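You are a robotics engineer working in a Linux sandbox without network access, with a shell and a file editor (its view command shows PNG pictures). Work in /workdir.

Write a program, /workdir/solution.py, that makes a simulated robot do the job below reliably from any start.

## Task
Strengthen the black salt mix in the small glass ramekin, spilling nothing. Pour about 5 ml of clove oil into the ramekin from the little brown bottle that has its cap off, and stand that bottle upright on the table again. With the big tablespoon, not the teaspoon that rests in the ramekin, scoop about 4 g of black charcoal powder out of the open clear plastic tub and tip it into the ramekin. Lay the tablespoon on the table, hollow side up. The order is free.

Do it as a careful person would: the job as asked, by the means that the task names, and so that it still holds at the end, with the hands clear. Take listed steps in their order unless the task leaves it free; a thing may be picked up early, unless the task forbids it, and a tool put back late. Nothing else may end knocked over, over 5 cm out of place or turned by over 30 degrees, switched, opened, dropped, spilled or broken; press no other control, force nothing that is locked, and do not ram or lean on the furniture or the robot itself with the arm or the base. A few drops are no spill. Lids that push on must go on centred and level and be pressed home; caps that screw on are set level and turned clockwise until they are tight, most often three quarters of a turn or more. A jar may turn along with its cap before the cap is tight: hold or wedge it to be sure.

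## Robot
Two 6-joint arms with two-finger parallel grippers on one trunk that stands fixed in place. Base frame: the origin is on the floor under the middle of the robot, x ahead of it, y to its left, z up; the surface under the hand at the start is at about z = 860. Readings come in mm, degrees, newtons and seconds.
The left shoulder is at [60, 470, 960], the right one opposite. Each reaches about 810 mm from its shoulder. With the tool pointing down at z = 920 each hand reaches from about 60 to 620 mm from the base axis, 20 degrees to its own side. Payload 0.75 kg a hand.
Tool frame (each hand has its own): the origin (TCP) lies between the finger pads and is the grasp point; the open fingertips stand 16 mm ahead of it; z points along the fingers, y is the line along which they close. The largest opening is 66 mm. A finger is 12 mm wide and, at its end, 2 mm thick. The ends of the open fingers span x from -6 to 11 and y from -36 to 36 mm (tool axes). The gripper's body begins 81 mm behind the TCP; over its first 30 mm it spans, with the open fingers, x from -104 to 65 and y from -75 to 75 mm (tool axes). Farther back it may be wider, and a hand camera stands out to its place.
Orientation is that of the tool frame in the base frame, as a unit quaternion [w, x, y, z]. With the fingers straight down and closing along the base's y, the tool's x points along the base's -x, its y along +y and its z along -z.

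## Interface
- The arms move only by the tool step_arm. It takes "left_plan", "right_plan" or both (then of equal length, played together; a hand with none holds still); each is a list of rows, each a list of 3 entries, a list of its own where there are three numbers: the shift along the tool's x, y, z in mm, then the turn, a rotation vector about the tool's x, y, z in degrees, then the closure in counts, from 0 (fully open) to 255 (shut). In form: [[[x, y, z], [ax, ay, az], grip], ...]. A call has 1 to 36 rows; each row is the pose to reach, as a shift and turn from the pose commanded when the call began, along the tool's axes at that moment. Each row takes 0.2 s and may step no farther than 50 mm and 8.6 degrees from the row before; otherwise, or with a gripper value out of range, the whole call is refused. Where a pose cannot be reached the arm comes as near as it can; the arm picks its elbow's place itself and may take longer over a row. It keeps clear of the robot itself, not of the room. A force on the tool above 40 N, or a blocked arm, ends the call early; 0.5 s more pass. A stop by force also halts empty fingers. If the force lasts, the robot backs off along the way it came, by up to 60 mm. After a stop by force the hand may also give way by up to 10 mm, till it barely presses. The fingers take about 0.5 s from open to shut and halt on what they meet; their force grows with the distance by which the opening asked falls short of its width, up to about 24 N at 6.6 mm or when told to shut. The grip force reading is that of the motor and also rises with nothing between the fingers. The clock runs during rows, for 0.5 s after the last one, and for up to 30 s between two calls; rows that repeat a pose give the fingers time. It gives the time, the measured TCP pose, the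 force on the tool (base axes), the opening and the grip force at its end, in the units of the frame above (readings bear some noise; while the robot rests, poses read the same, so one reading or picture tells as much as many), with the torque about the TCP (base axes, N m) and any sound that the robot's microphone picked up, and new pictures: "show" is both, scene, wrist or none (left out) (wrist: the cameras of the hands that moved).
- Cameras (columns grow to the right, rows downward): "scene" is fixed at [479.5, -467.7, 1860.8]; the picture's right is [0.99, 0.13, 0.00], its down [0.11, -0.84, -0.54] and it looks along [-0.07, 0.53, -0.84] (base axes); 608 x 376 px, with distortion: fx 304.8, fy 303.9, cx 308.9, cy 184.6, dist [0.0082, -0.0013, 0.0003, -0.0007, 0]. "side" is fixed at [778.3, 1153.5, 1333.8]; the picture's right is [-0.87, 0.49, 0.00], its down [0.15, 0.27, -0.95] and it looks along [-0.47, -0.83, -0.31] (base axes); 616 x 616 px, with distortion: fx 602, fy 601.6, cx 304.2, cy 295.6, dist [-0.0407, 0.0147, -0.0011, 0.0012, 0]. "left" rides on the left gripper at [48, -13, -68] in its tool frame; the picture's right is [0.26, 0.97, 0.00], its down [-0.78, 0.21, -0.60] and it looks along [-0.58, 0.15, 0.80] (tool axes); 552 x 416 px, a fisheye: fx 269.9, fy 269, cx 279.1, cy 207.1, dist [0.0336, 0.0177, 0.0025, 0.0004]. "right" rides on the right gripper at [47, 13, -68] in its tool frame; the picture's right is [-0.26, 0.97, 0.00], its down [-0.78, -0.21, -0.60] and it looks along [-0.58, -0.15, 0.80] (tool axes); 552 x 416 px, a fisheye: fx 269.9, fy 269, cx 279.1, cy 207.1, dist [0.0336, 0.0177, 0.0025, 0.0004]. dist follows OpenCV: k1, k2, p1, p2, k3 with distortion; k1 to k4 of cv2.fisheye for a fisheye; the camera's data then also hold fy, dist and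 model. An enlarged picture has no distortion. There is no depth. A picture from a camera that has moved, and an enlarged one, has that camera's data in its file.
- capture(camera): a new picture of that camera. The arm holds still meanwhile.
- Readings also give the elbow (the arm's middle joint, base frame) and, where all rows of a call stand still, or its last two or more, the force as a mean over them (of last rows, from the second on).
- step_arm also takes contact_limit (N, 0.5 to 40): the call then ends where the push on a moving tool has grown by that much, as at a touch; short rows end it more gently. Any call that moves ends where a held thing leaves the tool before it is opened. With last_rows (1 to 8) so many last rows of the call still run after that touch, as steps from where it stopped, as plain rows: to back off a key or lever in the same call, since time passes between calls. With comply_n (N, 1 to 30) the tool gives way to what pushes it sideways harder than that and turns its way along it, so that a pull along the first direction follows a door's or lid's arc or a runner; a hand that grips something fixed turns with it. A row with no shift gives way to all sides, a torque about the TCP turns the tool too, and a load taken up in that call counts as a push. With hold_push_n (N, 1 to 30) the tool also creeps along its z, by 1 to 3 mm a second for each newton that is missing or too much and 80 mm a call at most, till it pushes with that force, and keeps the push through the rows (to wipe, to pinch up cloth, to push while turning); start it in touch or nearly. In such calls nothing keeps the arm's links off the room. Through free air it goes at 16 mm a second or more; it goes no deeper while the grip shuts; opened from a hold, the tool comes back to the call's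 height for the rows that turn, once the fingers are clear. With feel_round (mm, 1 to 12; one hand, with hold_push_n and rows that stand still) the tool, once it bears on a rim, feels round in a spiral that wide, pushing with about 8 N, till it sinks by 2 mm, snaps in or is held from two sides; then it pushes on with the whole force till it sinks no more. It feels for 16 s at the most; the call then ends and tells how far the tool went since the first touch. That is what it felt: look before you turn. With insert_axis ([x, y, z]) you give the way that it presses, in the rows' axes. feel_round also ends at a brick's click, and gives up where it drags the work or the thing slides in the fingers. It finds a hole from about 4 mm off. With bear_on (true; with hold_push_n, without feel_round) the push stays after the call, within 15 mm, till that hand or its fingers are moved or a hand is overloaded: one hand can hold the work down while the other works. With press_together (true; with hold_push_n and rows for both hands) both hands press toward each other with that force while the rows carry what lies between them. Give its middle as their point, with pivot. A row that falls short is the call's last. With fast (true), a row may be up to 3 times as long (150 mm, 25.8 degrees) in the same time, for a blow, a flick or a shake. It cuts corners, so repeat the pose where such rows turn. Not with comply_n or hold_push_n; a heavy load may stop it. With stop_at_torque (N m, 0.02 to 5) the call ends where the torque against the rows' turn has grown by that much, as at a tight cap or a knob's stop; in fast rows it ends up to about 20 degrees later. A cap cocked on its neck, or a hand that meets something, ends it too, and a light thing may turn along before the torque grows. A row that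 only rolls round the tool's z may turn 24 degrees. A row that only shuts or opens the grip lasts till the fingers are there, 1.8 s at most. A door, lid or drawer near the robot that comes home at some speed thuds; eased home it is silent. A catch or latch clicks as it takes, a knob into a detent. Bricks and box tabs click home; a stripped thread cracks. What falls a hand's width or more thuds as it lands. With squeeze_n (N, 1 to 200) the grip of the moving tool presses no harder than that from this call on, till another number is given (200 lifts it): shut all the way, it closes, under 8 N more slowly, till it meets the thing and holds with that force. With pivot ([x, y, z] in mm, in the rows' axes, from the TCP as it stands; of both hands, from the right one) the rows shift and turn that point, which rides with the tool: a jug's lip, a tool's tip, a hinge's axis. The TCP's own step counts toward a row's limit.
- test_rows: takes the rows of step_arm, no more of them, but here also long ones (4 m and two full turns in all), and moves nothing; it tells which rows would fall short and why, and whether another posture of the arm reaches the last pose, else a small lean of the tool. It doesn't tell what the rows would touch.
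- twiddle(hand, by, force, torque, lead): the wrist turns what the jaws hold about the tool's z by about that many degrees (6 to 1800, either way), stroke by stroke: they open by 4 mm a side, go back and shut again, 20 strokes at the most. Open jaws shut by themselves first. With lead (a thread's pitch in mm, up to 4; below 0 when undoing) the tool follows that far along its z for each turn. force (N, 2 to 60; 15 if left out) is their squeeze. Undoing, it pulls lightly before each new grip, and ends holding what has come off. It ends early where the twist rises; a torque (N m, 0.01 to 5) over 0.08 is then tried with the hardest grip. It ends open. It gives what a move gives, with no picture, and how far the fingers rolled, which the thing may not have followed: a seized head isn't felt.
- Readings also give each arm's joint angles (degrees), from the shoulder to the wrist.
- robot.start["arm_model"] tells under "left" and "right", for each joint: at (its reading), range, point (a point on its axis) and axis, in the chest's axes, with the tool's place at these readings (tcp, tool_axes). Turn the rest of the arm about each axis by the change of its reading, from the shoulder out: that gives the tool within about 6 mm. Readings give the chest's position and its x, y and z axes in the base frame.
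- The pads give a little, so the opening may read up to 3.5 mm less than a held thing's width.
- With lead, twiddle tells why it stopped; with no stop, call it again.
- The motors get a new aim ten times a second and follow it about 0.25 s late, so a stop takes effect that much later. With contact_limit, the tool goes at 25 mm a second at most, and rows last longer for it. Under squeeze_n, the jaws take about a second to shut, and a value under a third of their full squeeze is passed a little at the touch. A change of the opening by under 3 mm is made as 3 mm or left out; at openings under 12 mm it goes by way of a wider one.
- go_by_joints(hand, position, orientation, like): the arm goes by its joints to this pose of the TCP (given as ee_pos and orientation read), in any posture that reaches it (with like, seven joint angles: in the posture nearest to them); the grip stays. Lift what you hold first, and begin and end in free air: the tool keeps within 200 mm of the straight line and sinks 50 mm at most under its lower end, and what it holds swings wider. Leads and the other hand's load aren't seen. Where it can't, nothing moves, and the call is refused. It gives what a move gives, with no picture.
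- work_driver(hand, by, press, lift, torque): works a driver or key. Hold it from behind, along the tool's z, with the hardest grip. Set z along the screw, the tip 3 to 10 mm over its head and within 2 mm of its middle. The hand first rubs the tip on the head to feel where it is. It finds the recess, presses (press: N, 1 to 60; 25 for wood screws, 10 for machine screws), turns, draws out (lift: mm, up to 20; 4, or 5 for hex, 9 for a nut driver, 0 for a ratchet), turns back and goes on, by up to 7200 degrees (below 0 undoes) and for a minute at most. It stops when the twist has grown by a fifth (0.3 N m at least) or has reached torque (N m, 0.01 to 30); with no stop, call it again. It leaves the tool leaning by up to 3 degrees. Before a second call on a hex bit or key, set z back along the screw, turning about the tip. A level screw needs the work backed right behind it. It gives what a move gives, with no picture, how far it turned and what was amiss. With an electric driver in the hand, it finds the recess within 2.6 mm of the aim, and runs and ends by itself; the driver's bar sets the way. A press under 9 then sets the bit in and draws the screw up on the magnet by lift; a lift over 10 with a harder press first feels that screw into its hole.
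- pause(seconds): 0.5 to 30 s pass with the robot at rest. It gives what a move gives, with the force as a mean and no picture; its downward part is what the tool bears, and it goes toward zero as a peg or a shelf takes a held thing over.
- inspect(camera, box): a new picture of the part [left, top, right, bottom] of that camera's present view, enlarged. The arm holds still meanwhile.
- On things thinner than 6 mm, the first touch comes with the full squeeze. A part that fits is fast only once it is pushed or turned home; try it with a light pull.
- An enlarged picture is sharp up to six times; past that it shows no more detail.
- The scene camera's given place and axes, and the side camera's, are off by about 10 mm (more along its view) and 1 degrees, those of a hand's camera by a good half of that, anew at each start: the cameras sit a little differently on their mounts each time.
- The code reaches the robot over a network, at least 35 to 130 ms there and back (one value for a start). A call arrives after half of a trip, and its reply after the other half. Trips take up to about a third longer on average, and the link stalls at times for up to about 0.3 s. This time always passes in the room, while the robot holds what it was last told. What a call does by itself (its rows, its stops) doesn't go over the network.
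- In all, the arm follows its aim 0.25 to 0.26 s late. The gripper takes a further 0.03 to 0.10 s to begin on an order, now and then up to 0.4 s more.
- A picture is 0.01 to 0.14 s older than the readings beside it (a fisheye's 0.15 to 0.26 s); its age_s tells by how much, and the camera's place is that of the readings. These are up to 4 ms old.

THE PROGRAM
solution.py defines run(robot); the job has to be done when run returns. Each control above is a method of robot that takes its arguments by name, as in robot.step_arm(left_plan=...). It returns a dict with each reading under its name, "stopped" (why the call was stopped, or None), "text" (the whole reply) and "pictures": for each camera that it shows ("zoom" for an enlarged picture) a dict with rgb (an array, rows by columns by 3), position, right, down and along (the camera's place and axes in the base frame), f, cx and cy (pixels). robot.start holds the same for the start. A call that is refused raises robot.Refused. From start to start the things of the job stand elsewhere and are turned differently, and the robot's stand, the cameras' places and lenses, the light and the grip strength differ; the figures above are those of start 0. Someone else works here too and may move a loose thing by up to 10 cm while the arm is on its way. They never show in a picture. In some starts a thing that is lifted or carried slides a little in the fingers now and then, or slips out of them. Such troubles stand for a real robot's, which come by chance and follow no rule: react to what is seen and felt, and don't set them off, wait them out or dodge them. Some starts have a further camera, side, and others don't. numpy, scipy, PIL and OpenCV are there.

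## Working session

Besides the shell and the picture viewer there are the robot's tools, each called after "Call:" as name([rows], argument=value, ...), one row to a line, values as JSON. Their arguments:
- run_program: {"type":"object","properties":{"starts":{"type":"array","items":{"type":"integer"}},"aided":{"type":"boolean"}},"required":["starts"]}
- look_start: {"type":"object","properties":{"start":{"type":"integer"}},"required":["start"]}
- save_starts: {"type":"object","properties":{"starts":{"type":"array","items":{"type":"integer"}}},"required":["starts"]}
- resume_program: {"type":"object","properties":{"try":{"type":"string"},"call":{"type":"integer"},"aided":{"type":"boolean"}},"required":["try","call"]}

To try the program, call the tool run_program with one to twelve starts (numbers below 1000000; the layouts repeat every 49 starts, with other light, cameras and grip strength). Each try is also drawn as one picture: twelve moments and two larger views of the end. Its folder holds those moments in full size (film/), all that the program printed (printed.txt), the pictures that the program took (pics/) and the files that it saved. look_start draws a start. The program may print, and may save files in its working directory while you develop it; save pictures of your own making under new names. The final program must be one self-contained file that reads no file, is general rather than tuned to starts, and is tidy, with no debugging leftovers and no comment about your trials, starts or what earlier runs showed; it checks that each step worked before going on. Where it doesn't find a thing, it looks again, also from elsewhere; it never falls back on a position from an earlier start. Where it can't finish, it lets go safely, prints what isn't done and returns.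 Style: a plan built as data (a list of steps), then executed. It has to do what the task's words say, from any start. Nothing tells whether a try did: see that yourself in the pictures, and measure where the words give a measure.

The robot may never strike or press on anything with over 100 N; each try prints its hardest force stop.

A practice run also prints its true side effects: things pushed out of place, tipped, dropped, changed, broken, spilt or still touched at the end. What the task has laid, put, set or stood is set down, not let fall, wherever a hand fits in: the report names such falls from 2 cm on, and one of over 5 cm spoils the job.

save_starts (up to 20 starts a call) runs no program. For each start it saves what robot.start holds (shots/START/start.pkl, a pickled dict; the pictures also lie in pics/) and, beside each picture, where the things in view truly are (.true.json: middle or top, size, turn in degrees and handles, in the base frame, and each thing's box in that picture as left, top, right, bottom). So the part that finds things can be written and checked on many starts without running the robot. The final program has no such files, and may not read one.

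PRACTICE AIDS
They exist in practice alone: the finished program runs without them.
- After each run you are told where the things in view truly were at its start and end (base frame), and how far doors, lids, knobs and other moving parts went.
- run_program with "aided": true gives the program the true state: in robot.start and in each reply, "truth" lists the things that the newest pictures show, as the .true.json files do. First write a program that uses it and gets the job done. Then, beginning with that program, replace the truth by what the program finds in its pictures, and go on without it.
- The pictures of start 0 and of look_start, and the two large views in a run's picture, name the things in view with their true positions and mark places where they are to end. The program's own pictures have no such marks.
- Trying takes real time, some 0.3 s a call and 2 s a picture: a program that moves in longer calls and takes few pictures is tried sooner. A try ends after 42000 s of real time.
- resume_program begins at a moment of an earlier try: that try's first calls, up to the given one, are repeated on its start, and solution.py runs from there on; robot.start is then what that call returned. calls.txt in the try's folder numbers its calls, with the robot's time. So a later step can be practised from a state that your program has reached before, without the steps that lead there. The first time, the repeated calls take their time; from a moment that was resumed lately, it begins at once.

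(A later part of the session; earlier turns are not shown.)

```bash
cd /workdir
cat src/f_plan.py; grep -h "open .* 0 " runs/02[1-6]*/out.txt | awk '{for(i=1;i<=NF;i++) if($i ~ /}$/){print $(i+1)}}' | sort -n | uniq -c | head -12
```

```text
# ---------------------------------------------------------------- keeping clear of things

# Each thing as upright posts (x, y, radius, height) where it stands, and as balls (x, y, z, radius) when carried.
POSTS = {
    "tub": [(0, 0, TUB_RADIUS, TUB_HEIGHT)],
    "ramekin": [(0, 0, RAMEKIN_RADIUS, RAMEKIN_HEIGHT)],
    "teaspoon": [(x, 0, 7, top + 1) for x, _, top, _ in TEASPOON_PROFILE],
    "bottle": [(0, 0, BOTTLE_RADIUS, BOTTLE_HEIGHT)],
    "spoon": [(x, 0, 12, 15 + 0.12 * x) for x in range(-90, 40, 20)] + [(56, 0, 23, 15), (78, 0, 23, 15)],
}
BALLS = {
    "bottle": np.array([(0, 0, 9, 15), (0, 0, 21, 14), (0, 0, 33, 14), (0, 0, 47, 9), (0, 0, 55, 9)], float),
    "spoon": np.array([(x, 0, 14 + 0.15 * x, 7) for x in range(-30, 40, 13)]
                      + [(x, y, 9, 12) for x in (52, 68, 82) for y in (-10, 10)] + [(92, 0, 11, 9)], float),
}
LEAST_CLEARANCE, AMPLE_CLEARANCE = 5.0, 25.0
TRAVEL_HEIGHT = TUB_HEIGHT + 12
LARGEST_SHIFT = 100.0
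UNSEEN_CLUTTER = np.array([(1e4 + 200, 0, 1e4, 100), (1e4 + 650, 0, 1e4, 300)])

# Degrees by which a point looked at lies above and beside the picture's middle, and the roll about the line of sight.
CAMERA_TURNS = [(rise, aside, roll) for rise, aside in ((14, 0), (22, 0), (24, 22), (24, -22))
                for roll in (0, 45, -45, 90, -90, 135, -135, 180)]


def posts_of(name, place):
    posts = np.array(POSTS[name], float)
    tops = apply(place, posts[:, [0, 1, 3]])
    return np.c_[tops[:, :2], posts[:, 2], tops[:, 2] - TABLE]


def lowest(place, balls):
    return (balls[:, :3] @ place[2, :3] - balls[:, 3]).min() + place[2, 3] - TABLE


def raised(arm, tool):
    """The pose straight above at which the hand and its load pass over all the things of the job."""
    return shifted(tool, max(TRAVEL_HEIGHT - lowest(tool, arm.hand(arm.load)), 0) * UP)


def carried(name, in_hand):
    return np.c_[apply(in_hand, BALLS[name][:, :3]), BALLS[name][:, 3]]


def post_distance(points, posts):
    """How far each point is from the nearest of some upright posts."""
    flat = points.reshape(-1, 3)
    if len(posts) == 0:
        return np.full(points.shape[:-1], 1e3)
    aside, above = cdist(flat[:, :2], posts[:, :2]) - posts[:, 2], flat[:, 2:] - TABLE - posts[:, 3]
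    apart = np.hypot(np.maximum(aside, 0), np.maximum(above, 0)) + np.minimum(np.maximum(aside, above), 0)
    return apart.min(1).reshape(points.shape[:-1])


def ball_distance(points, centres, radii):
    radii = np.broadcast_to(radii, centres.shape[:-1]).ravel()
    return (cdist(points.reshape(-1, 3), centres.reshape(-1, 3)) - radii).min(1).reshape(points.shape[:-1])


class Workspace:
    """Where the things stand, and ways for an arm that keep clear of them and of the other arm."""

    def __init__(self, arms):
        self.arms = arms
        self.places = {}
        self.corners = None
        self.clutter = UNSEEN_CLUTTER

    def other(self, arm):
        return self.arms[arm is self.arms[0]]

    def posts(self, without=(), margin=0.0):
        return np.vstack([self.clutter] + [posts_of(name, place) + [0, 0, margin, 0]
                                           for name, place in self.places.items() if name not in without])

    def vacancy(self, name, place):
        """How much room a thing would have there, from the others and from the table's edge."""
        own = posts_of(name, place)
        feet = np.c_[own[:, :2], np.full(len(own), TABLE)]
        return (np.minimum(post_distance(feet, self.posts([name])), inset(feet, self.corners)) - own[:, 2]).min()

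    def clearance(self, arm, rows, load=None, touch=(), margin=0.0, other_rows=None):
        """The least gap at each row; the load, or else the fingers, may touch what is named."""
        other, load = self.other(arm), arm.load if load is None else load
        centres, radii = arm.balls(np.array(rows), load)
        theirs = other.balls(other.joints if other_rows is None else other_rows, other.load)
        front = len(load) or 2 * len(FINGER)
        above = centres[..., 2] - TABLE
        above[:, :len(load) + 2 * len(FINGER)] += 1e3 * ("table" in touch)
        things = np.c_[post_distance(centres[:, :front], self.posts(touch, margin)),
                       post_distance(centres[:, front:], self.posts((), margin))]
        gaps = np.minimum(np.minimum(above, things), ball_distance(centres, *theirs) - 15) - radii
        hand, limbs = slice(0, -16), slice(-13, None)
        own = np.linalg.norm(centres[:, hand, None] - centres[:, None, limbs], axis=-1) - radii[hand, None] - radii[limbs]
        return np.minimum(gaps.min(1), own.min((1, 2)) + 15)

    def choose(self, arm, options, **bulk):
        """Yields (cost, what, joint readings) for each (cost, what, tool poses) that the arm can run through, the best first."""
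        queue, poses = [], np.array([option[2] for option in options])
        for bent in (1, -1) if options else ():
            rows = arm.solve(poses, bent)
            room = np.minimum(arm.room(rows), np.abs(rows[..., 5]) - 11).min(1)
            smooth = np.abs(np.diff(rows, axis=1)).max((1, 2), initial=0) < 80
            effort = ((1 - np.minimum(room / 15, 1)) ** 2 + np.clip(STRETCHED - rows[..., 3].min(1), 0, 10) / 30
                      + np.abs(rows[:, 0] - arm.joints).sum(1) / 1500 + 0.4 * (len(arm.load) and bent * arm.joints[5] < 0))
            for k in np.flatnonzero(smooth & (room > 0)):
                queue.append((options[k][0] + effort[k], len(queue), False, options[k][1], rows[k]))
        heapq.heapify(queue)
        while queue:
            cost, order, checked, what, rows = heapq.heappop(queue)
            if checked:
                yield cost, what, rows
                continue
            least = self.clearance(arm, rows, **bulk).min()
            if least > LEAST_CLEARANCE:
                heapq.heappush(queue, (cost + 2 * (1 - min(least / AMPLE_CLEARANCE, 1)) ** 2, order, True, what, rows))

    def is_free(self, arm, rows):
        """Whether a way keeps ample clearance except near its ends, even if a thing is moved meanwhile."""
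        tools = arm.forward(np.array(rows))[:, :3, 3]
        for margin in (LARGEST_SHIFT, 0.0):
            gaps = self.clearance(arm, rows, margin=margin)
            needed = [gaps[k] + 0.15 * np.linalg.norm(tools - tools[k], axis=1) for k in (0, -1)]
            if (gaps < np.minimum(np.minimum(*needed), AMPLE_CLEARANCE) - 3).any():
                return False
        return True

    def route(self, arm, goal, lean=180.0):
        """Rows of a free way through joint space on which the load leans no more than that, or None."""
        since, upward = arm.joints, arm.forward(arm.joints)[2, :3]
        random = np.random.default_rng(0)
        pace = (25.0, 5.0) if len(arm.load) else (40.0, 7.5)
        for trial in range(200):
            detour = random.uniform([-20, -70, 0, -40, -20, -35, -20], [20, 0, 0, 25, 20, 35, 20], (2, 7))
            shares = random.uniform([0, 0.5], [0.5, 1])[:, None]
            stops = [since, *(since + shares * (goal - since) + min(trial / 50, 1) * detour), goal]
            probes = np.concatenate([np.linspace(a, b, 8) for a, b in zip(stops, stops[1:])])
            if (arm.forward(probes)[:, 2, :3] @ upward).min() < np.cos(np.radians(lean)):
                continue
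            if trial and arm.room(np.array(stops[1:3])).min() < 0:
                continue
            rows = [q for a, b in zip(stops, stops[1:]) for q in arm.swing(b, a, *pace)]
            if self.is_free(arm, [since] + rows):
                return rows
        return None

    def carry(self, arm, goal):
        """Rows of a free way on which the tool turns no more than it has to, or None."""
        ends = [arm.forward(arm.joints), arm.forward(goal)]
        for lift in (0, 20, 50, 100, 160):
            top = max(end[2, 3] for end in ends) + lift
            try:
                rows = arm.line([shifted(end, (top - end[2, 3]) * UP) for end in ends] + ends[1:], 16, 4)
            except Trouble:
                continue
            if np.abs(rows[-1] - goal).max() < 25 and self.is_free(arm, [arm.joints] + rows):
                return rows + arm.swing(goal, rows[-1])
        return None

    def manoeuvre(self, arm, options, touch=(), lean=180.0):
        """The best of the (cost, what, tool poses) options, begun from travel height: what, the way there, its rows."""
        options = [(cost, what, [raised(arm, poses[0]), *poses]) for cost, what, poses in options]
        for _, what, rows in itertools.islice(self.choose(arm, options, touch=touch), 40):
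            way = (len(arm.load) and self.carry(arm, rows[0])) or self.route(arm, rows[0], lean)
            if way:
                return what, way, rows
        raise Trouble(f"the {arm.side} arm has no free way there")

    def viewpoints(self, arm, target, angles, other_rows, watched):
        """Yields joint readings from which a hand's camera sees a point along one of the (cost, heading, dip) angles."""
        theirs = self.other(arm).balls(watched)
        posts = self.posts()
        posts = posts[np.linalg.norm(posts[:, :2] - target[:2], axis=1) > posts[:, 2] + 25]
        options = []
        for cost, heading, dip in angles:
            sight = tool_axes(heading, dip)[:, 2]
            for distance in (200, 250, 320, 400):
                line = target - np.outer(np.arange(15, distance, 8), sight)
                if min(ball_distance(line, *theirs).min(), post_distance(line, posts).min()) < 8:
                    continue
                for rise, aside, roll in CAMERA_TURNS:
                    axes = turn(sight * roll) @ tool_axes(heading + aside, dip + 36 - rise)
                    tool = pose(axes, target - distance * sight - axes @ arm.camera[:3, 3])
                    options.append((cost + distance / 400 + abs(roll) / 900 + abs(aside) / 200, None, [tool]))
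        for _, _, rows in self.choose(arm, options, margin=LARGEST_SHIFT, other_rows=other_rows):
            yield rows[0]
      2 1.6
      3 1.8
      4 7.6
      9 7.7
      2 8.0
      2 8.1
      7 8.3
      6 8.4
      6 8.5
     19 8.6
      6 8.7
      7 8.8
```

```bash
cd /workdir; cat src/h_eyes.py; grep -B6 -A12 "Could not stand" runs/026_start23/out.txt | cut -c1-140
```

```text
# ---------------------------------------------------------------- looking

THINGS = ("tub", "ramekin", "bottle", "spoon")
ENOUGH_SUPPORT, SOME_SUPPORT = 0.41, 0.3
REACH = 800.0
PARK = (270, 470, 280, 0, 90, 0)
LOOKOUTS = [(340, 230, 280, 12, 92, 0), (300, 400, 290, 10, 98, 0), (430, 300, 260, 45, 95, 0), (400, 190, 270, -35, 100, 0)]


def parked(arm):
    return arm.solve(survey_pose(arm, *PARK))


class Eyes:
    """Keeps the workspace's knowledge of the things up to date."""

    def __init__(self, robot, space):
        self.space, self.arms = space, space.arms
        self.scene = FixedCamera(robot, "scene")
        self.tops, self.unused = None, []

    def uncover(self, view, postures=None):
        parts = [arm.balls(arm.joints if postures is None else postures[k]) for k, arm in enumerate(self.arms)]
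        view.cover(*(np.concatenate(group) for group in zip(*parts)))
        return view

    def go(self, arm, lookout):
        goal = arm.solve(survey_pose(arm, *lookout))
        if np.abs(goal - arm.joints).max() > 3:
            way = self.space.route(arm, goal)
            if not way:
                raise Trouble(f"the {arm.side} arm has no free way")
            arm.play(way)
            arm.rest()

    def overview(self):
        wide = self.scene.look()
        return [wide] + [enlarge(wide, np.array([470, y, TABLE]), 200) for y in (-180, 180)]

    def survey(self):
        """Looks at the table from many sides, to calibrate the arms and cameras and to learn what stands on it."""
        for arm in self.arms:
            self.go(arm, PARK)
        views = self.overview()
        postures = [[arm.joints for arm in self.arms]] * len(views)
        for mover in self.arms:
            for lookout in SURVEY:
                self.go(mover, lookout)
                views.append(mover.look())
                postures.append([arm.joints for arm in self.arms])
            self.go(mover, PARK)
        miss, fitting = Calibration(self.arms, self.scene).fit(views[1:])
        if miss > 1.0 or min(sum(view.arm is arm for view in fitting) for arm in self.arms) < 5:
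            raise Trouble("the cameras do not agree on the table")
        views[0].pose = self.scene.outlook().pose
        self.unused = [self.uncover(view, posture) for view, posture in zip(views, postures)]
        plan = Plan(self.unused)
        self.space.corners = plan.table()
        self.tops = plan.heights(self.space.corners)

    def close_ups(self, name, place, cameras=None):
        """New pictures of a thing by all the cameras that see enough of its place."""
        points = apply(place, np.vstack(SHAPES[name]))
        views = []
        for camera in cameras or [self.scene, *self.arms]:
            outlook = self.uncover(camera.outlook())
            seen = points[outlook.sees(points)[1]]
            if len(seen) > 0.45 * len(points):
                middle = (seen.min(0) + seen.max(0)) / 2
                radius = np.linalg.norm(seen - middle, axis=1).max() + 18
                near = np.linalg.norm(middle - outlook.pose[:3, 3]) < 1.8 * radius
                views.append(self.uncover(camera.look() if near else enlarge(outlook, middle, radius)))
        return views

    def zooms(self, middle, radius, cameras=None):
        outlooks = [self.uncover(camera.outlook()) for camera in cameras or [self.scene, *self.arms]]
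        return [self.uncover(enlarge(outlook, middle, radius)) for outlook in outlooks if outlook.sees(middle)[1]]

    def note(self, name, place):
        places = self.space.places
        if name == "ramekin" and "teaspoon" in places:
            places["teaspoon"] = pose(places["teaspoon"][:3, :3], place[:3, 3])
        places[name] = place

    def stayed(self, name, cameras=None):
        """Whether a thing is still about where it was, which is then noted more exactly; None if no camera sees its place."""
        guess = self.space.places[name]
        views = self.close_ups(name, guess, cameras)
        if not views:
            return None
        place, support = fit_thing(views, name, guess)
        if support > ENOUGH_SUPPORT:
            self.note(name, place)
        return support > (ENOUGH_SUPPORT if max(gap(place, guess)) > 5 else SOME_SUPPORT)

    def missing(self, name):
        """Looks at one thing with all cameras and at the others with the scene's; returns those that are not where they were."""
        return [thing for thing in THINGS
                if thing in self.space.places and self.stayed(thing, None if thing == name else [self.scene]) is False]

    def identify(self, plan, name, sought):
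        """The best of the places that look like the thing and that no other thing takes up, or None."""
        others = [posts_of(thing, place) for thing, place in self.space.places.items() if thing in THINGS and thing not in sought]
        found = []
        for guess, score in plan.candidates(name):
            near = min(np.linalg.norm((guess[:3, 3] - arm.kin.shoulder)[:2]) for arm in self.arms) < REACH
            if near and all(post_distance(guess[:3, 3], posts) > 0 for posts in others):
                middle = guess[:3, 3] + 20 * UP
                wide = sorted((view for view, _ in plan.views if view.sees(middle)[1]),
                              key=lambda view: np.linalg.norm(view.pose[:3, 3] - middle) / view.focal[0])
                place, support = fit_thing(self.close_ups(name, guess) or wide[:2], name, guess)
                found.append((support > ENOUGH_SUPPORT, support + score / 2, place))
                if len(found) == 5 or (found[-1][0] and found[-1][1] > 0.77):
                    break
        good, _, place = max(found, key=lambda item: item[:2], default=(False, 0, None))
        return place if good else None

    def find_teaspoon(self, plan):
        middle = self.space.places["ramekin"][:3, 3]
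        views = self.zooms(middle + 45 * UP, 115) or [view for view, _ in plan.views]
        headings = Plan(views).handle_headings(middle, TEASPOON_PROFILE[3:, :3] * [0.96, 0, 1])
        place, _ = max((fit_shape(views, TEASPOON, placed(*middle[:2], heading), [0, 1, 3, 2, 2, 0]) for heading in headings),
                       key=lambda fit: fit[1])
        self.space.places["teaspoon"] = placed(*middle[:2], heading_of(apply(place, [80, 0, 50]) - middle))

    def spoon_in_tub(self):
        """The pose of the tablespoon if it stands in the tub, or None."""
        tub = self.space.places["tub"]
        views = self.zooms(apply(tub, [0, 0, TUB_HEIGHT]), 130)
        headings = Plan(views).handle_headings(tub[:3, 3], apply(leaning(np.eye(4), 0), SPOON_KEEL[2:7])) if len(views) > 1 else ()
        place, support = max((fit_thing(views, "spoon", leaning(tub, heading)) for heading in headings),
                             key=lambda fit: fit[1], default=(None, 0))
        return place if support > ENOUGH_SUPPORT else None

    def search(self, names):
        """Finds things anew, looking from one place after another with the hands that are empty."""
        names, free = list(names), [arm for arm in self.arms if not len(arm.load)]
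        views, self.unused = self.unused, []
        for lookout in [None] + LOOKOUTS:
            for arm in free if lookout else ():
                room = self.space.clearance(arm, [arm.solve(survey_pose(arm, *lookout))])[0]
                self.go(arm, lookout if room > AMPLE_CLEARANCE else PARK)
            views += [self.uncover(view) for view in self.overview() + [arm.look() for arm in free]]
            plan = Plan(views, self.space.corners)
            for name in list(names):
                place = self.identify(plan, name, names)
                if place is None and name == "spoon" and "tub" in self.space.places:
                    place = self.spoon_in_tub()
                if place is not None:
                    self.note(name, place)
                    names.remove(name)
                    if name == "ramekin":
                        self.find_teaspoon(plan)
            if not names:
                return self.note_clutter(plan)
            views = [view for view in views if lookout and view.arm is not self.scene]
        raise Trouble("not to be found: " + ", ".join(names))

    def note_clutter(self, plan):
        """Keeps as obstacles what still hides the table and is none of the things of the job."""
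        known = np.vstack([posts_of(name, place) for name, place in self.space.places.items()])
        blobs, count = ndimage.label((self.tops > 0) & (post_distance(ROOM_GRID, known) > 45))
        self.tops *= np.r_[0, ndimage.mean(plan.bare(), blobs, np.arange(count) + 1) < 0.55][blobs]
        keep = (self.tops > ndimage.minimum_filter(self.tops, 3)) | (np.indices(self.tops.shape) % 2 == 0).all(0)
        keep &= (self.tops > 0) & (ROOM_GRID[..., 0] < 900)
        self.space.clutter = np.c_[ROOM_GRID[keep][:, :2], np.full(keep.sum(), 14.0), ndimage.maximum_filter(self.tops, 5)[keep]]
   fit 42 call 132 bottle l 0.52 at [417.1 445.6 879.9] d [-0.1 -0.1  0.3] [-0.  0. -0.]
   fit 43 call 132 bottle l 0.48 at [416.  441.8 874.1] d [-4.   0.7  3.5] [-0.  0. -0.]
   fit 44 call 132 bottle l 0.25 at [416.  442.5 866.2] d [-3.3  0.8  4.6] [-0.  0. -0.]
   ease left [1.2 0.9 5.3] F [ 3.2 -1.3 -1.5]
   open left 46 {'squeeze_n': 200} 46.4 0.1 [417.  439.8 879.4]
   fit 45 call 140 bottle sl 0.69 at [416.7 436.1 860. ] d [ -1.4 -10.3   0. ] [0. 0. 0.]
Could not stand the bottle on the table: the bottle is not where it should be
STEP get clear call 140 t 201.2
   open right 66.0 {'squeeze_n': 200} 66.0 0.1 [ 267.6 -468.2 1140.8]
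   open left 46.4 {'squeeze_n': 200} 46.4 0.1 [413.6 388.4 972.2]
   fit 46 call 145 tub s 0.74 at [476.6  99.9 860. ] d [-0.  0.  0.] [0. 0. 0.]
   fit 47 call 146 ramekin s 0.61 at [498.5 220.2 860. ] d [ 0.  -0.2  0. ] [0. 0. 0.]
   fit 48 call 147 bottle s 0.70 at [417.1 435.5 860. ] d [ 0.4 -0.6  0. ] [0. 0. 0.]
   fit 49 call 148 spoon s 0.65 at [ 487.6 -124.1  860. ] d [-0.  0.  0.] [ 0.  0. -0.]
= missing [] call 148
STEP take the tablespoon call 148 t 208.9
   open right 32 {} 32.0 0.1 [ 267.5 -468.3 1141. ]
= manoeuvre (54, 19, 15) call 149
   fit 50 call 152 tub s 0.73 at [476.6  99.9 860. ] d [-0.  0.  0.] [0. 0. 0.]
```

```bash
cd /workdir; sed -n '/STEP take the open/,/Could not stand/p' runs/026_start23/out.txt | grep -v " tub s\| spoon s\|missing" | cut -c1-110 | sed 's/ \[[-0. ]*\]$//'; cat src/b_arm.py | sed -n '60,256p'
```

```text
STEP take the open bottle call 70 t 91.5
   open left 56 {} 56.0 0.0 [ 266.7  475.3 1142.1]
= manoeuvre (87, 40) call 73
   fit 6 call 77 ramekin s 0.61 at [498.6 220.1 860. ] d [ 0.1 -0.2  0. ]
   fit 7 call 79 bottle sl 0.70 at [416.3 445.8 860. ] d [-0.3 -0.3  0. ]
   ease left [-0.1  0.  -1.4] F [-2.9  3.  -1.8]
   fit 9 call 84 bottle sl 0.71 at [416.5 445.4 860. ] d [ 0.3 -0.4  0. ]
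   ease left [-0.8  3.2 -0.8] F [-1.2  1.4 -0.9]
   open left 0 {'squeeze_n': 200} 23.2 22.4 [415.6 448.9 879.4]
   open left 0 {} 23.2 22.2 [415.6 448.9 879.5]
   fit 10 call 91 bottle l 0.49 at [415.4 445.7 962.8] d [0. 0. 0.]
   fit 11 call 91 bottle l 0.57 at [416.4 454.  966.7] d [ 8.3 -0.5  3.9]
   fit 12 call 91 bottle l 0.43 at [415.5 448.  959.2] d [2.3 0.  5.4]
   fit 13 call 91 bottle l 0.30 at [414.4 440.8 937.1] d [-5.   0.6 -7.7]
STEP pour the clove oil call 91 t 129.9
= manoeuvre (30, 1, 0, 9) call 91
   fit 15 call 99 ramekin srl 0.57 at [498.  220.4 860. ] d [-0.6  0.2  0. ]
   fit 17 call 102 bottle sl 0.35 at [466.  223.6 964. ] d [0. 0. 0.]
   fit 18 call 102 bottle sl 0.52 at [459.7 219.8 960.4] d [-7.3 -0.2 -3.6]
   fit 19 call 102 bottle sl 0.52 at [459.7 219.8 960.3] d [-7.3 -0.2  5.3]
   fit 20 call 102 bottle sl 0.25 at [463.8 221.6 946.5] d [-2.9 -0.7  0.5]
   fit 21 call 105 bottle l 0.52 at [425.8 201.1 916.8] d [0. 0. 0.]
   fit 22 call 105 bottle l 0.52 at [426.3 201.6 916.3] d [0.8 0.2 0.3]
   fit 23 call 105 bottle l 0.53 at [426.3 203.  911.3] d [5.4 1.3 7.4]
   fit 24 call 105 bottle l 0.23 at [408.8 193.8 908. ] d [-1.7  2.1 -2.3]
   fit 25 call 107 ramekin sr 0.58 at [497.8 220.6 860. ] d [-0.3  0.3  0. ]
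   fit 26 call 113 bottle l 0.39 at [421.9 198.9 923.7] d [0. 0. 0.]
   fit 27 call 113 bottle l 0.38 at [421.5 199.  922.1] d [ 1.7  0.3 -0.2]
   fit 28 call 113 bottle l 0.43 at [419.1 198.6 917. ] d [6.9 1.2 6.8]
   fit 29 call 113 bottle l 0.26 at [405.1 189.6 919.8] d [ 5.2  0.4 -0.9]
STEP stand the bottle on the table call 119 t 174.7
   fit 30 call 121 bottle sl 0.49 at [465.1 224.8 964.4] d [0. 0. 0.]
   fit 31 call 121 bottle sl 0.50 at [465.6 225.1 964.2] d [ 0.7 -0.  -0.3]
   fit 32 call 121 bottle sl 0.50 at [465.6 225.2 964.2] d [0.7 0.  8.7]
   fit 33 call 121 bottle sl 0.25 at [466.5 223.4 948.7] d [ 0.6 -1.9  2.3]
= manoeuvre array([[  0.05,  -1.  ,   0.  , 416.54],       [  1.  ,   0.05,   0.  , 445.43],       [  0.  ,   
   fit 35 call 127 ramekin s 0.61 at [498.5 220.4 860. ] d [ 0.8 -0.3  0. ]
   fit 37 call 129 bottle l 0.50 at [414.7 446.9 961.5] d [0. 0. 0.]
   fit 38 call 129 bottle l 0.54 at [414.7 455.8 965. ] d [8.9 0.4 3.5]
   fit 39 call 129 bottle l 0.42 at [416.2 450.7 957.2] d [ 3.9 -1.3  4.8]
   fit 40 call 129 bottle l 0.25 at [416.6 449.5 947.5] d [ 2.7 -1.7  4. ]
   ease left [ 0.4  0.3 -0.4] F [ 1.4 -0.7 -3.5]
   fit 41 call 132 bottle l 0.52 at [417.  445.8 879.6] d [0. 0. 0.]
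   fit 42 call 132 bottle l 0.52 at [417.1 445.6 879.9] d [-0.1 -0.1  0.3]
   fit 43 call 132 bottle l 0.48 at [416.  441.8 874.1] d [-4.   0.7  3.5]
   fit 44 call 132 bottle l 0.25 at [416.  442.5 866.2] d [-3.3  0.8  4.6]
   ease left [1.2 0.9 5.3] F [ 3.2 -1.3 -1.5]
   open left 46 {'squeeze_n': 200} 46.4 0.1 [417.  439.8 879.4]
   fit 45 call 140 bottle sl 0.69 at [416.7 436.1 860. ] d [ -1.4 -10.3   0. ]
Could not stand the bottle on the table: the bottle is not where it should be

    def read_pose(self):
        return pose(Rotation.from_quat(np.roll(self.reading("orientation"), -1)).as_matrix(), self.reading("ee_pos"))

    def forward(self, joints):
        return self.base @ self.kin.forward(joints + self.offsets)

    def correction(self, joints):
        return self.forward(joints) @ inverse(self.kin.forward(joints))

    def solve(self, target, bent=1):
        """Joint readings that put the tool at true poses."""
        return self.kin.solve(inverse(self.base) @ target, bent) - self.offsets

    def room(self, q):
        """Degrees left to the nearest joint limit or to the stretched elbow."""
        room = np.minimum(q - self.kin.limits[:, 0], self.kin.limits[:, 1] - q)
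        return np.minimum(np.delete(room, 2, -1).min(-1) - 3, q[..., 3] - 24)

    def follow(self, target, near):
        """Joint readings next to given ones; a nearly straight wrist gives up some yaw rather than spin round."""
        options = [near + wrap(self.solve(target, bent) - near) for bent in (1, -1)]
        q = min(options, key=lambda option: abs(option[4] - near[4]))
        most = 1.0 + 0.12 * q[5] ** 2
        if abs(q[4] - near[4]) > most:
            roll = near[4] + np.clip(q[4] - near[4], -most, most) + self.offsets[4]
            local = aim = inverse(self.base) @ target
            for _ in range(5):
                q = self.kin.solve(aim, roll=roll)
                aim = shifted(aim, 0.7 * (local - self.kin.forward(q))[:3, 3])
            q = near + wrap(q - self.offsets - near)
        return q

    def hand(self, load):
        finger = FINGER + [0, self.reading("width") / 2, 0, 0]
        return np.vstack([np.reshape(load, (-1, 4)), finger, finger * [1, -1, 1, 1], PALM * [1, -self.outward, 1, 1], WRIST])

    def balls(self, q, load=()):
        """Centres and radii of balls that fill the load, the hand and the arm at these joint readings."""
        hand = self.hand(load)
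        elbow, tool = self.kin.chain(q + self.offsets)
        elbow, wrist = elbow[..., None, :], apply(tool, [(0, 0, -self.kin.hand)])
        share = np.linspace(1 / 7, 1, 7)[:, None]
        corner = wrist + 1.2 * (elbow - wrist)
        centres = [apply(tool, hand[:, :3]), wrist + share * (corner - wrist), corner + share * (self.kin.shoulder - corner)]
        return apply(self.base, np.concatenate(centres, -2)), np.r_[hand[:, 3], [42] * 7, [50] * 7]

    def droop(self, q, sense):
        """By how much each joint rests off its command after moving in the given sense."""
        kin, t = self.kin, self.kin.forward(q)
        out = level(q[0] * kin.signs[0])
        wrist = t[:3, 3] - kin.hand * t[:3, 2] - kin.shoulder
        elbow = kin.upper * np.cos(np.radians(q[1] - kin.lean))
        fore = unit(wrist - elbow * out + kin.upper * np.sin(np.radians(q[1] - kin.lean)) * UP)
        hand = np.cross(UP, 0.88 * t[:3, 2] - 0.09 * t[:3, 0])
        hand_out = hand @ np.cross(UP, out)
        load_shoulder = 0.00917 * elbow + 0.0125 * wrist @ out + hand_out
        load_elbow = 0.0125 * (wrist @ out - elbow) + hand_out
        hinge = np.cross(fore, t[:3, 2])
        sag = np.array([0, 0.2 + 0.16 * load_shoulder, 0, 0.085 * load_elbow, 0.48 * hand @ fore * kin.signs[4],
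                        0.38 * hand @ hinge / (np.linalg.norm(hinge) + 1e-6), 0])
        friction = np.array([0.17, 0.48 + 0.088 * abs(load_shoulder), 0, 0.45, 0.23, 0.26, 0.28])
        return sag - sense * friction + ((1 + sense) * self.learnt[1] + (1 - sense) * self.learnt[-1]) / 2

    def line(self, targets, step=25.0, degrees=7.0, since=None):
        """Joint readings along straight stretches through the target poses."""
        rows = [self.joints if since is None else since]
        a = self.forward(rows[0])
        for b in targets:
            far, swung = gap(a, b)
            count = int(max(far / step, swung / degrees, 1) + 0.9)
            for i in range(count):
                rows.append(self.follow(blend(a, b, (i + 1) / count), rows[-1]))
                if self.room(rows[-1]) < -2:
                    raise Trouble(f"the {self.side} arm cannot reach a pose on its way")
            a = b
        return rows[1:]

    def holding_command(self):
        return self.kin.forward(self.joints - self.droop(self.joints, np.zeros(7)))

    def play(self, rows, **options):
        """Runs through joint readings, one a row, leading each joint by its sag and friction."""
        aims, rest, sense, travelled = [], self.joints, self.sense.copy(), np.zeros(7)
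        for q in rows:
            moving = np.abs(q - rest) > np.where(np.sign(q - rest) == sense, 0.0, 0.09)
            travelled = np.where(moving & (np.sign(q - rest) != sense), 0, travelled) + moving * np.abs(q - rest)
            sense = np.where(moving, np.sign(q - rest), sense)
            rest = np.where(moving, q, rest)
            aims.append(self.kin.forward(np.clip(rest - self.droop(rest, sense), *self.kin.limits.T)))
        self.send(aims, **options)
        self.sense = sense
        miss = self.joints - rest
        for way in (-1, 1):
            learn = (sense == way) & (travelled > 0.05) & (np.abs(miss).max() < 1.0)
            self.learnt[way] = np.clip(self.learnt[way] + 0.5 * np.clip(miss, -0.5, 0.5) * learn, -0.8, 0.8)

    def in_steps(self, aims):
        """The aims with enough others between them for each to fit in a row."""
        steps = []
        for a, b in zip([self.command, *aims], aims):
            count = int(max(np.divide(gap(a, b), (45, 8.3)))) + 1
            steps += [blend(a, b, (i + 1) / count) for i in range(count)]
        return steps

    def send(self, aims, **options):
        """Commands poses in turn. While it gains ground, it goes on after a row that fell short,
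        and after a stop by force with the elbow nearly straight, where the joints' friction alone reads that high."""
        stalls = 0
        while aims := self.in_steps(aims):
            rows = inverse(self.command) @ np.array(aims[:36])
            plan = [[row[:3, 3].tolist(), turn_vector(row[:3, :3]).tolist(), self.grip] for row in rows]
            reply = self.link.reply = self.robot.step_arm(**{self.side + "_plan": plan}, **options)
            self.command, done = aims[len(rows) - 1], len(rows)
            short = next((value for name, value in reply.items() if "out of reach" in name), None)
            if hitch := reply["stopped"] or short:
                self.retake_command()
                row = re.search(r"row (\d+)", hitch)
                done = max(int(row[1]) - 2, 0) if row else 0
                stalls += not done
                if stalls > 2 or not (hitch is short or ("40 N" in hitch and self.joints[3] < STRETCHED)):
                    raise Trouble(f"the {self.side} arm stopped: {hitch}")
            aims = aims[done:]

    def retake_command(self):
        """After a stop the robot has changed the commanded pose; a move on the spot makes it a known one again."""
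        self.sense, self.command = np.zeros(7), self.holding_command()
        with contextlib.suppress(self.robot.Refused):
            self.link.reply = self.robot.go_by_joints(
                hand=self.side, position=self.command[:3, 3].tolist(), like=self.joints.tolist(),
                orientation=np.roll(Rotation.from_matrix(self.command[:3, :3]).as_quat(), 1).tolist())

    def move(self, *targets, step=25.0, degrees=7.0, **options):
        self.play(self.line(targets, step, degrees), **options)

    def ease(self, target):
        """Comes to rest at a pose, ever more slowly."""
        start = self.pose
        far = max(gap(start, target)[0], 1.0)
        self.move(*[blend(target, start, left / far) for left in (16, 10, 6, 3, 1, 0) if left < far], step=12)
        self.rest()

    def rest(self):
        """Takes the lead off the joints, so that friction holds them still."""
        self.sense = np.zeros(7)
        self.send([self.holding_command()])

    def swing(self, goal, since=None, step=40.0, degrees=7.5):
        """Joint readings along a straight line in joint space."""
        since = self.joints if since is None else since
        probes = [self.kin.forward(since + (goal - since) * s) for s in np.linspace(0, 1, 9)]
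        far, swung = np.max([gap(a, b) for a, b in zip(probes, probes[1:])], 0) * 8
        count = int(max(far / step, swung / degrees, np.abs(goal - since).max() / 10)) + 1
        return [since + (goal - since) * (i + 1) / count for i in range(count)]

    def open_to(self, width, **options):
        self.grip = int(np.clip(round(255 * (1 - width / 66.0)), 0, 255))
        self.send([self.command] * 3, **options)

    def view(self, picture):
        """A picture of this hand's camera, placed where the camera truly is."""
        view = View(picture)
        view.arm, view.joints, view.read = self, self.joints, view.pose
        view.pose = self.correction(view.joints) @ view.read @ self.mount
        return view

    def look(self):
        return self.view(self.robot.capture(camera=self.side)["pictures"][self.side])

    def outlook(self):
        """The camera's present field of view, without taking a picture."""
        view = self.view(self.lens)
        view.pose = self.pose @ self.camera
        return view


class FixedCamera:
    """The scene camera, with the same ways of looking as a hand's."""

    def __init__(self, robot, name):
        self.robot, self.side = robot, name
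        self.mount = np.eye(4)

    def correction(self, joints):
        return np.eye(4)

    def view(self, picture):
        view = View(picture)
        view.arm, view.joints, view.read = self, None, view.pose
        view.pose = view.read @ self.mount
        return view

    def look(self):
        return self.view(self.robot.capture(camera=self.side)["pictures"][self.side])

    def outlook(self):
        return self.view(self.robot.start["pictures"][self.side])
```

```bash
cd /workdir; grep -n -A8 "STEP tip" runs/026_start3/out.txt | grep -v " fit" | cut -c1-250; cat showlog.py
```

```text
212:STEP tip the charcoal into the ramekin call 316 t 355.6
213-= manoeuvre (10, 25, -125, 8) call 318
214-Could not tip the charcoal into the ramekin: the right arm stopped: row 2 (row 2: the arm can't take that pose from this posture; short by 19.0 mm and 7.0 degrees)
215-STEP get clear call 326 t 375.0
216-   open right 0 {'squeeze_n': 200} 10.5 21.6 [ 296.  -130.7 1193.5]
217-   open left 46.4 {'squeeze_n': 200} 46.4 0.1 [ 270.   470.  1141.8]
--
222:STEP tip the charcoal into the ramekin call 331 t 377.4
223-= manoeuvre (30, 25, -125, 8) call 331
227-= missing [] call 339
230-   grip slant -18.7 u -53 in tool [-3.6 -0.8  7.9] w 10.5
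"""python showlog.py dir side a b : per-call readings"""
from dev import *
d,side,a,b=sys.argv[1],sys.argv[2],int(sys.argv[3]),int(sys.argv[4])
L=load_log('runs/'+d)
for i in range(a,min(b+1,len(L))):
    n,k,r=L[i]
    if side+'_plan' in k or n=='pause':
        print(i,n[:4],len(k.get(side+'_plan',[])),'t',r['time'],'p',r[side+'_ee_pos'],'q',r[side+'_joint angles'],'F',r[side+'_wrist_force'],'T',r[side+'_wrist_torque'],'w',r[side+'_width'],r[side+'_gripper_force'],(r['stopped'] or '')[:60], r.get('sound',''))
```

```bash
cd /workdir; export OMP_NUM_THREADS=1; python showlog.py 026_start3 right 312 350 | cut -c1-190; sed -n '218,245p' runs/026_start3/out.txt | cut -c1-130
```

```text
319 step 36 t 368.6 p [292.2, -126.5, 1200.2] q [56.5, -26.6, 0.0, 119.7, -8.0, 8.1, 7.5] F [-4.7, -10.0, -9.7] T [0.33, -0.12, 0.0] w 10.5 22.0  
321 step 24 t 370.5 p [292.1, -126.2, 1201.9] q [56.5, -26.6, 0.0, 119.6, -7.5, 7.9, 6.8] F [-2.2, -4.8, -4.5] T [-0.02, 0.15, 0.0] w 10.5 22.0  
323 step 24 t 372.3 p [292.5, -126.8, 1201.8] q [56.1, -26.6, 0.0, 119.5, -2.9, 8.0, 2.1] F [-2.1, -4.7, -2.1] T [-0.13, 0.18, -0.01] w 10.5 22.1  
325 step 24 t 374.2 p [291.8, -126.0, 1202.7] q [56.6, -26.6, 0.0, 119.5, -8.2, 8.0, 8.1] F [-1.1, -3.1, -1.0] T [0.01, 0.06, 0.01] w 10.5 21.7  
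327 step 3 t 376.2 p [291.5, -125.8, 1203.2] q [56.7, -26.6, 0.0, 119.4, -9.2, 8.0, 9.3] F [-1.2, 0.7, -1.2] T [-0.12, -0.03, 0.01] w 10.5 21.6  
332 step 21 t 383.3 p [207.7, -27.7, 1021.5] q [92.6, 7.4, 0.0, 119.5, -96.8, 57.5, 124.0] F [0.6, 2.0, 6.3] T [-0.1, 0.39, 0.27] w 10.5 22.0  
333 step 1 t 384.1 p [207.9, -28.3, 1021.1] q [92.6, 7.4, 0.0, 119.5, -96.6, 57.6, 124.1] F [0.4, -2.8, -2.9] T [-0.11, 0.13, 0.4] w 10.5 22.2  
342 step 9 t 391.7 p [207.2, -28.5, 966.0] q [93.4, 17.8, 0.0, 123.5, -108.5, 66.1, 143.1] F [0.4, 3.6, 5.0] T [-0.25, 0.44, 0.13] w 10.5 22.0  
343 step 1 t 392.5 p [208.6, -29.4, 965.2] q [93.3, 18.1, 0.0, 123.6, -108.6, 66.4, 143.3] F [-2.2, 2.5, -6.1] T [0.18, -0.24, -0.19] w 10.5 21.7  
347 step 36 t 400.7 p [215.5, -19.0, 992.4] q [80.5, 1.5, 0.0, 120.2, -79.5, 23.8, -16.9] F [-0.4, -14.5, -1.8] T [0.07, 0.15, 0.38] w 10.5 22.6  
348 step 1 t 401.6 p [215.7, -18.1, 992.8] q [80.6, 1.7, 0.0, 119.1, -75.0, 24.4, -24.3] F [0.1, -13.5, -2.0] T [0.13, 0.13, 0.42] w 10.5 21.7  
349 step 1 t 402.3 p [216.1, -18.6, 992.5] q [80.5, 1.7, 0.0, 119.0, -74.0, 24.4, -25.4] F [-1.7, 0.0, -4.1] T [-0.14, -0.12, -0.11] w 10.5 22.2  
350 step 18 t 406.5 p [207.8, -28.5, 965.8] q [93.4, 18.2, 0.0, 123.5, -108.9, 66.5, 143.4] F [2.8, -12.5, 4.2] T [-0.21, 0.27, 0.33] w 10.5 22.2  
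   fit 121 call 329 tub s 0.69 at [ 402.1 -200.2  860. ] d [ 0.6 -1.2  0. ] [0. 0. 0.]
   fit 122 call 330 ramekin s 0.72 at [333.8  50.5 860. ] d [0. 0. 0.] [0. 0. 0.]
   fit 123 call 331 bottle s 0.70 at [427.1 266.4 860. ] d [-0.  0.  0.] [0. 0. 0.]
= missing [] call 331
STEP tip the charcoal into the ramekin call 331 t 377.4
= manoeuvre (30, 25, -125, 8) call 331
   fit 124 call 336 tub s 0.68 at [ 402.1 -200.2  860. ] d [-0. -0.  0.] [0. 0. 0.]
   fit 125 call 338 ramekin sl 0.66 at [334.   50.5 860. ] d [0.3 0.  0. ] [0. 0. 0.]
   fit 126 call 339 bottle s 0.70 at [427.1 266.4 860. ] d [-0. -0.  0.] [0. 0. 0.]
= missing [] call 339
   fit 127 call 341 spoon sr 0.35 at [264.7 -11.6 995.5] d [0. 0. 0.] [-0.  0.  0.]
   fit 128 call 341 spoon sr 0.49 at [263.9 -13.2 992.1] d [ 0.1 -1.1 -3.7] [-1.3  7.2  0. ]
   grip slant -18.7 u -53 in tool [-3.6 -0.8  7.9] w 10.5
   ease right [ 2.4 -0.8  0.6] F [-2.2  2.5 -6.1]
   fit 129 call 346 ramekin srl 0.50 at [334.   50.5 860. ] d [ 0. -0.  0.] [0. 0. 0.]
   weigh 5 0.06 s
STEP lay the tablespoon on the table call 353 t 408.7
   fit 130 call 355 spoon sr 0.43 at [265.5 -11.6 995.4] d [0. 0. 0.] [-0. -0. -0.]
   fit 131 call 355 spoon sr 0.43 at [266.9 -10.8 992.7] d [ 2.5 -0.  -1.7] [-0.6 -3.   0.4]
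   grip slant -18.7 u -53 in tool [-3.6 -0.8  7.9] w 10.5
= manoeuvre (array([[  -0.17,   -0.98,    0.  ,  280.  ],       [   0.98,   -0.17,    0.  , -360.  ],       [   0.  ,    0.  ,    
   fit 132 call 360 tub s 0.69 at [ 402.1 -200.2  860. ] d [-0. -0.  0.] [0. 0. 0.]
   fit 133 call 361 ramekin s 0.71 at [333.7  50.5 860. ] d [-0.3 -0.1  0. ] [0. 0. 0.]
   fit 134 call 362 bottle s 0.69 at [427.1 266.4 860. ] d [ 0. -0.  0.] [0. 0. 0.]
= missing [] call 362
   ease right [ 0.8  0.9 -0.2] F [-3.4 -0.6 -2.6]
   open right 0 {'squeeze_n': 3.0} 11.1 3.7 [ 277.6 -344.6 1007.1]
   open right 28 {'squeeze_n': 200} 28.1 0.1 [ 289.3 -418.7  877.3]
```

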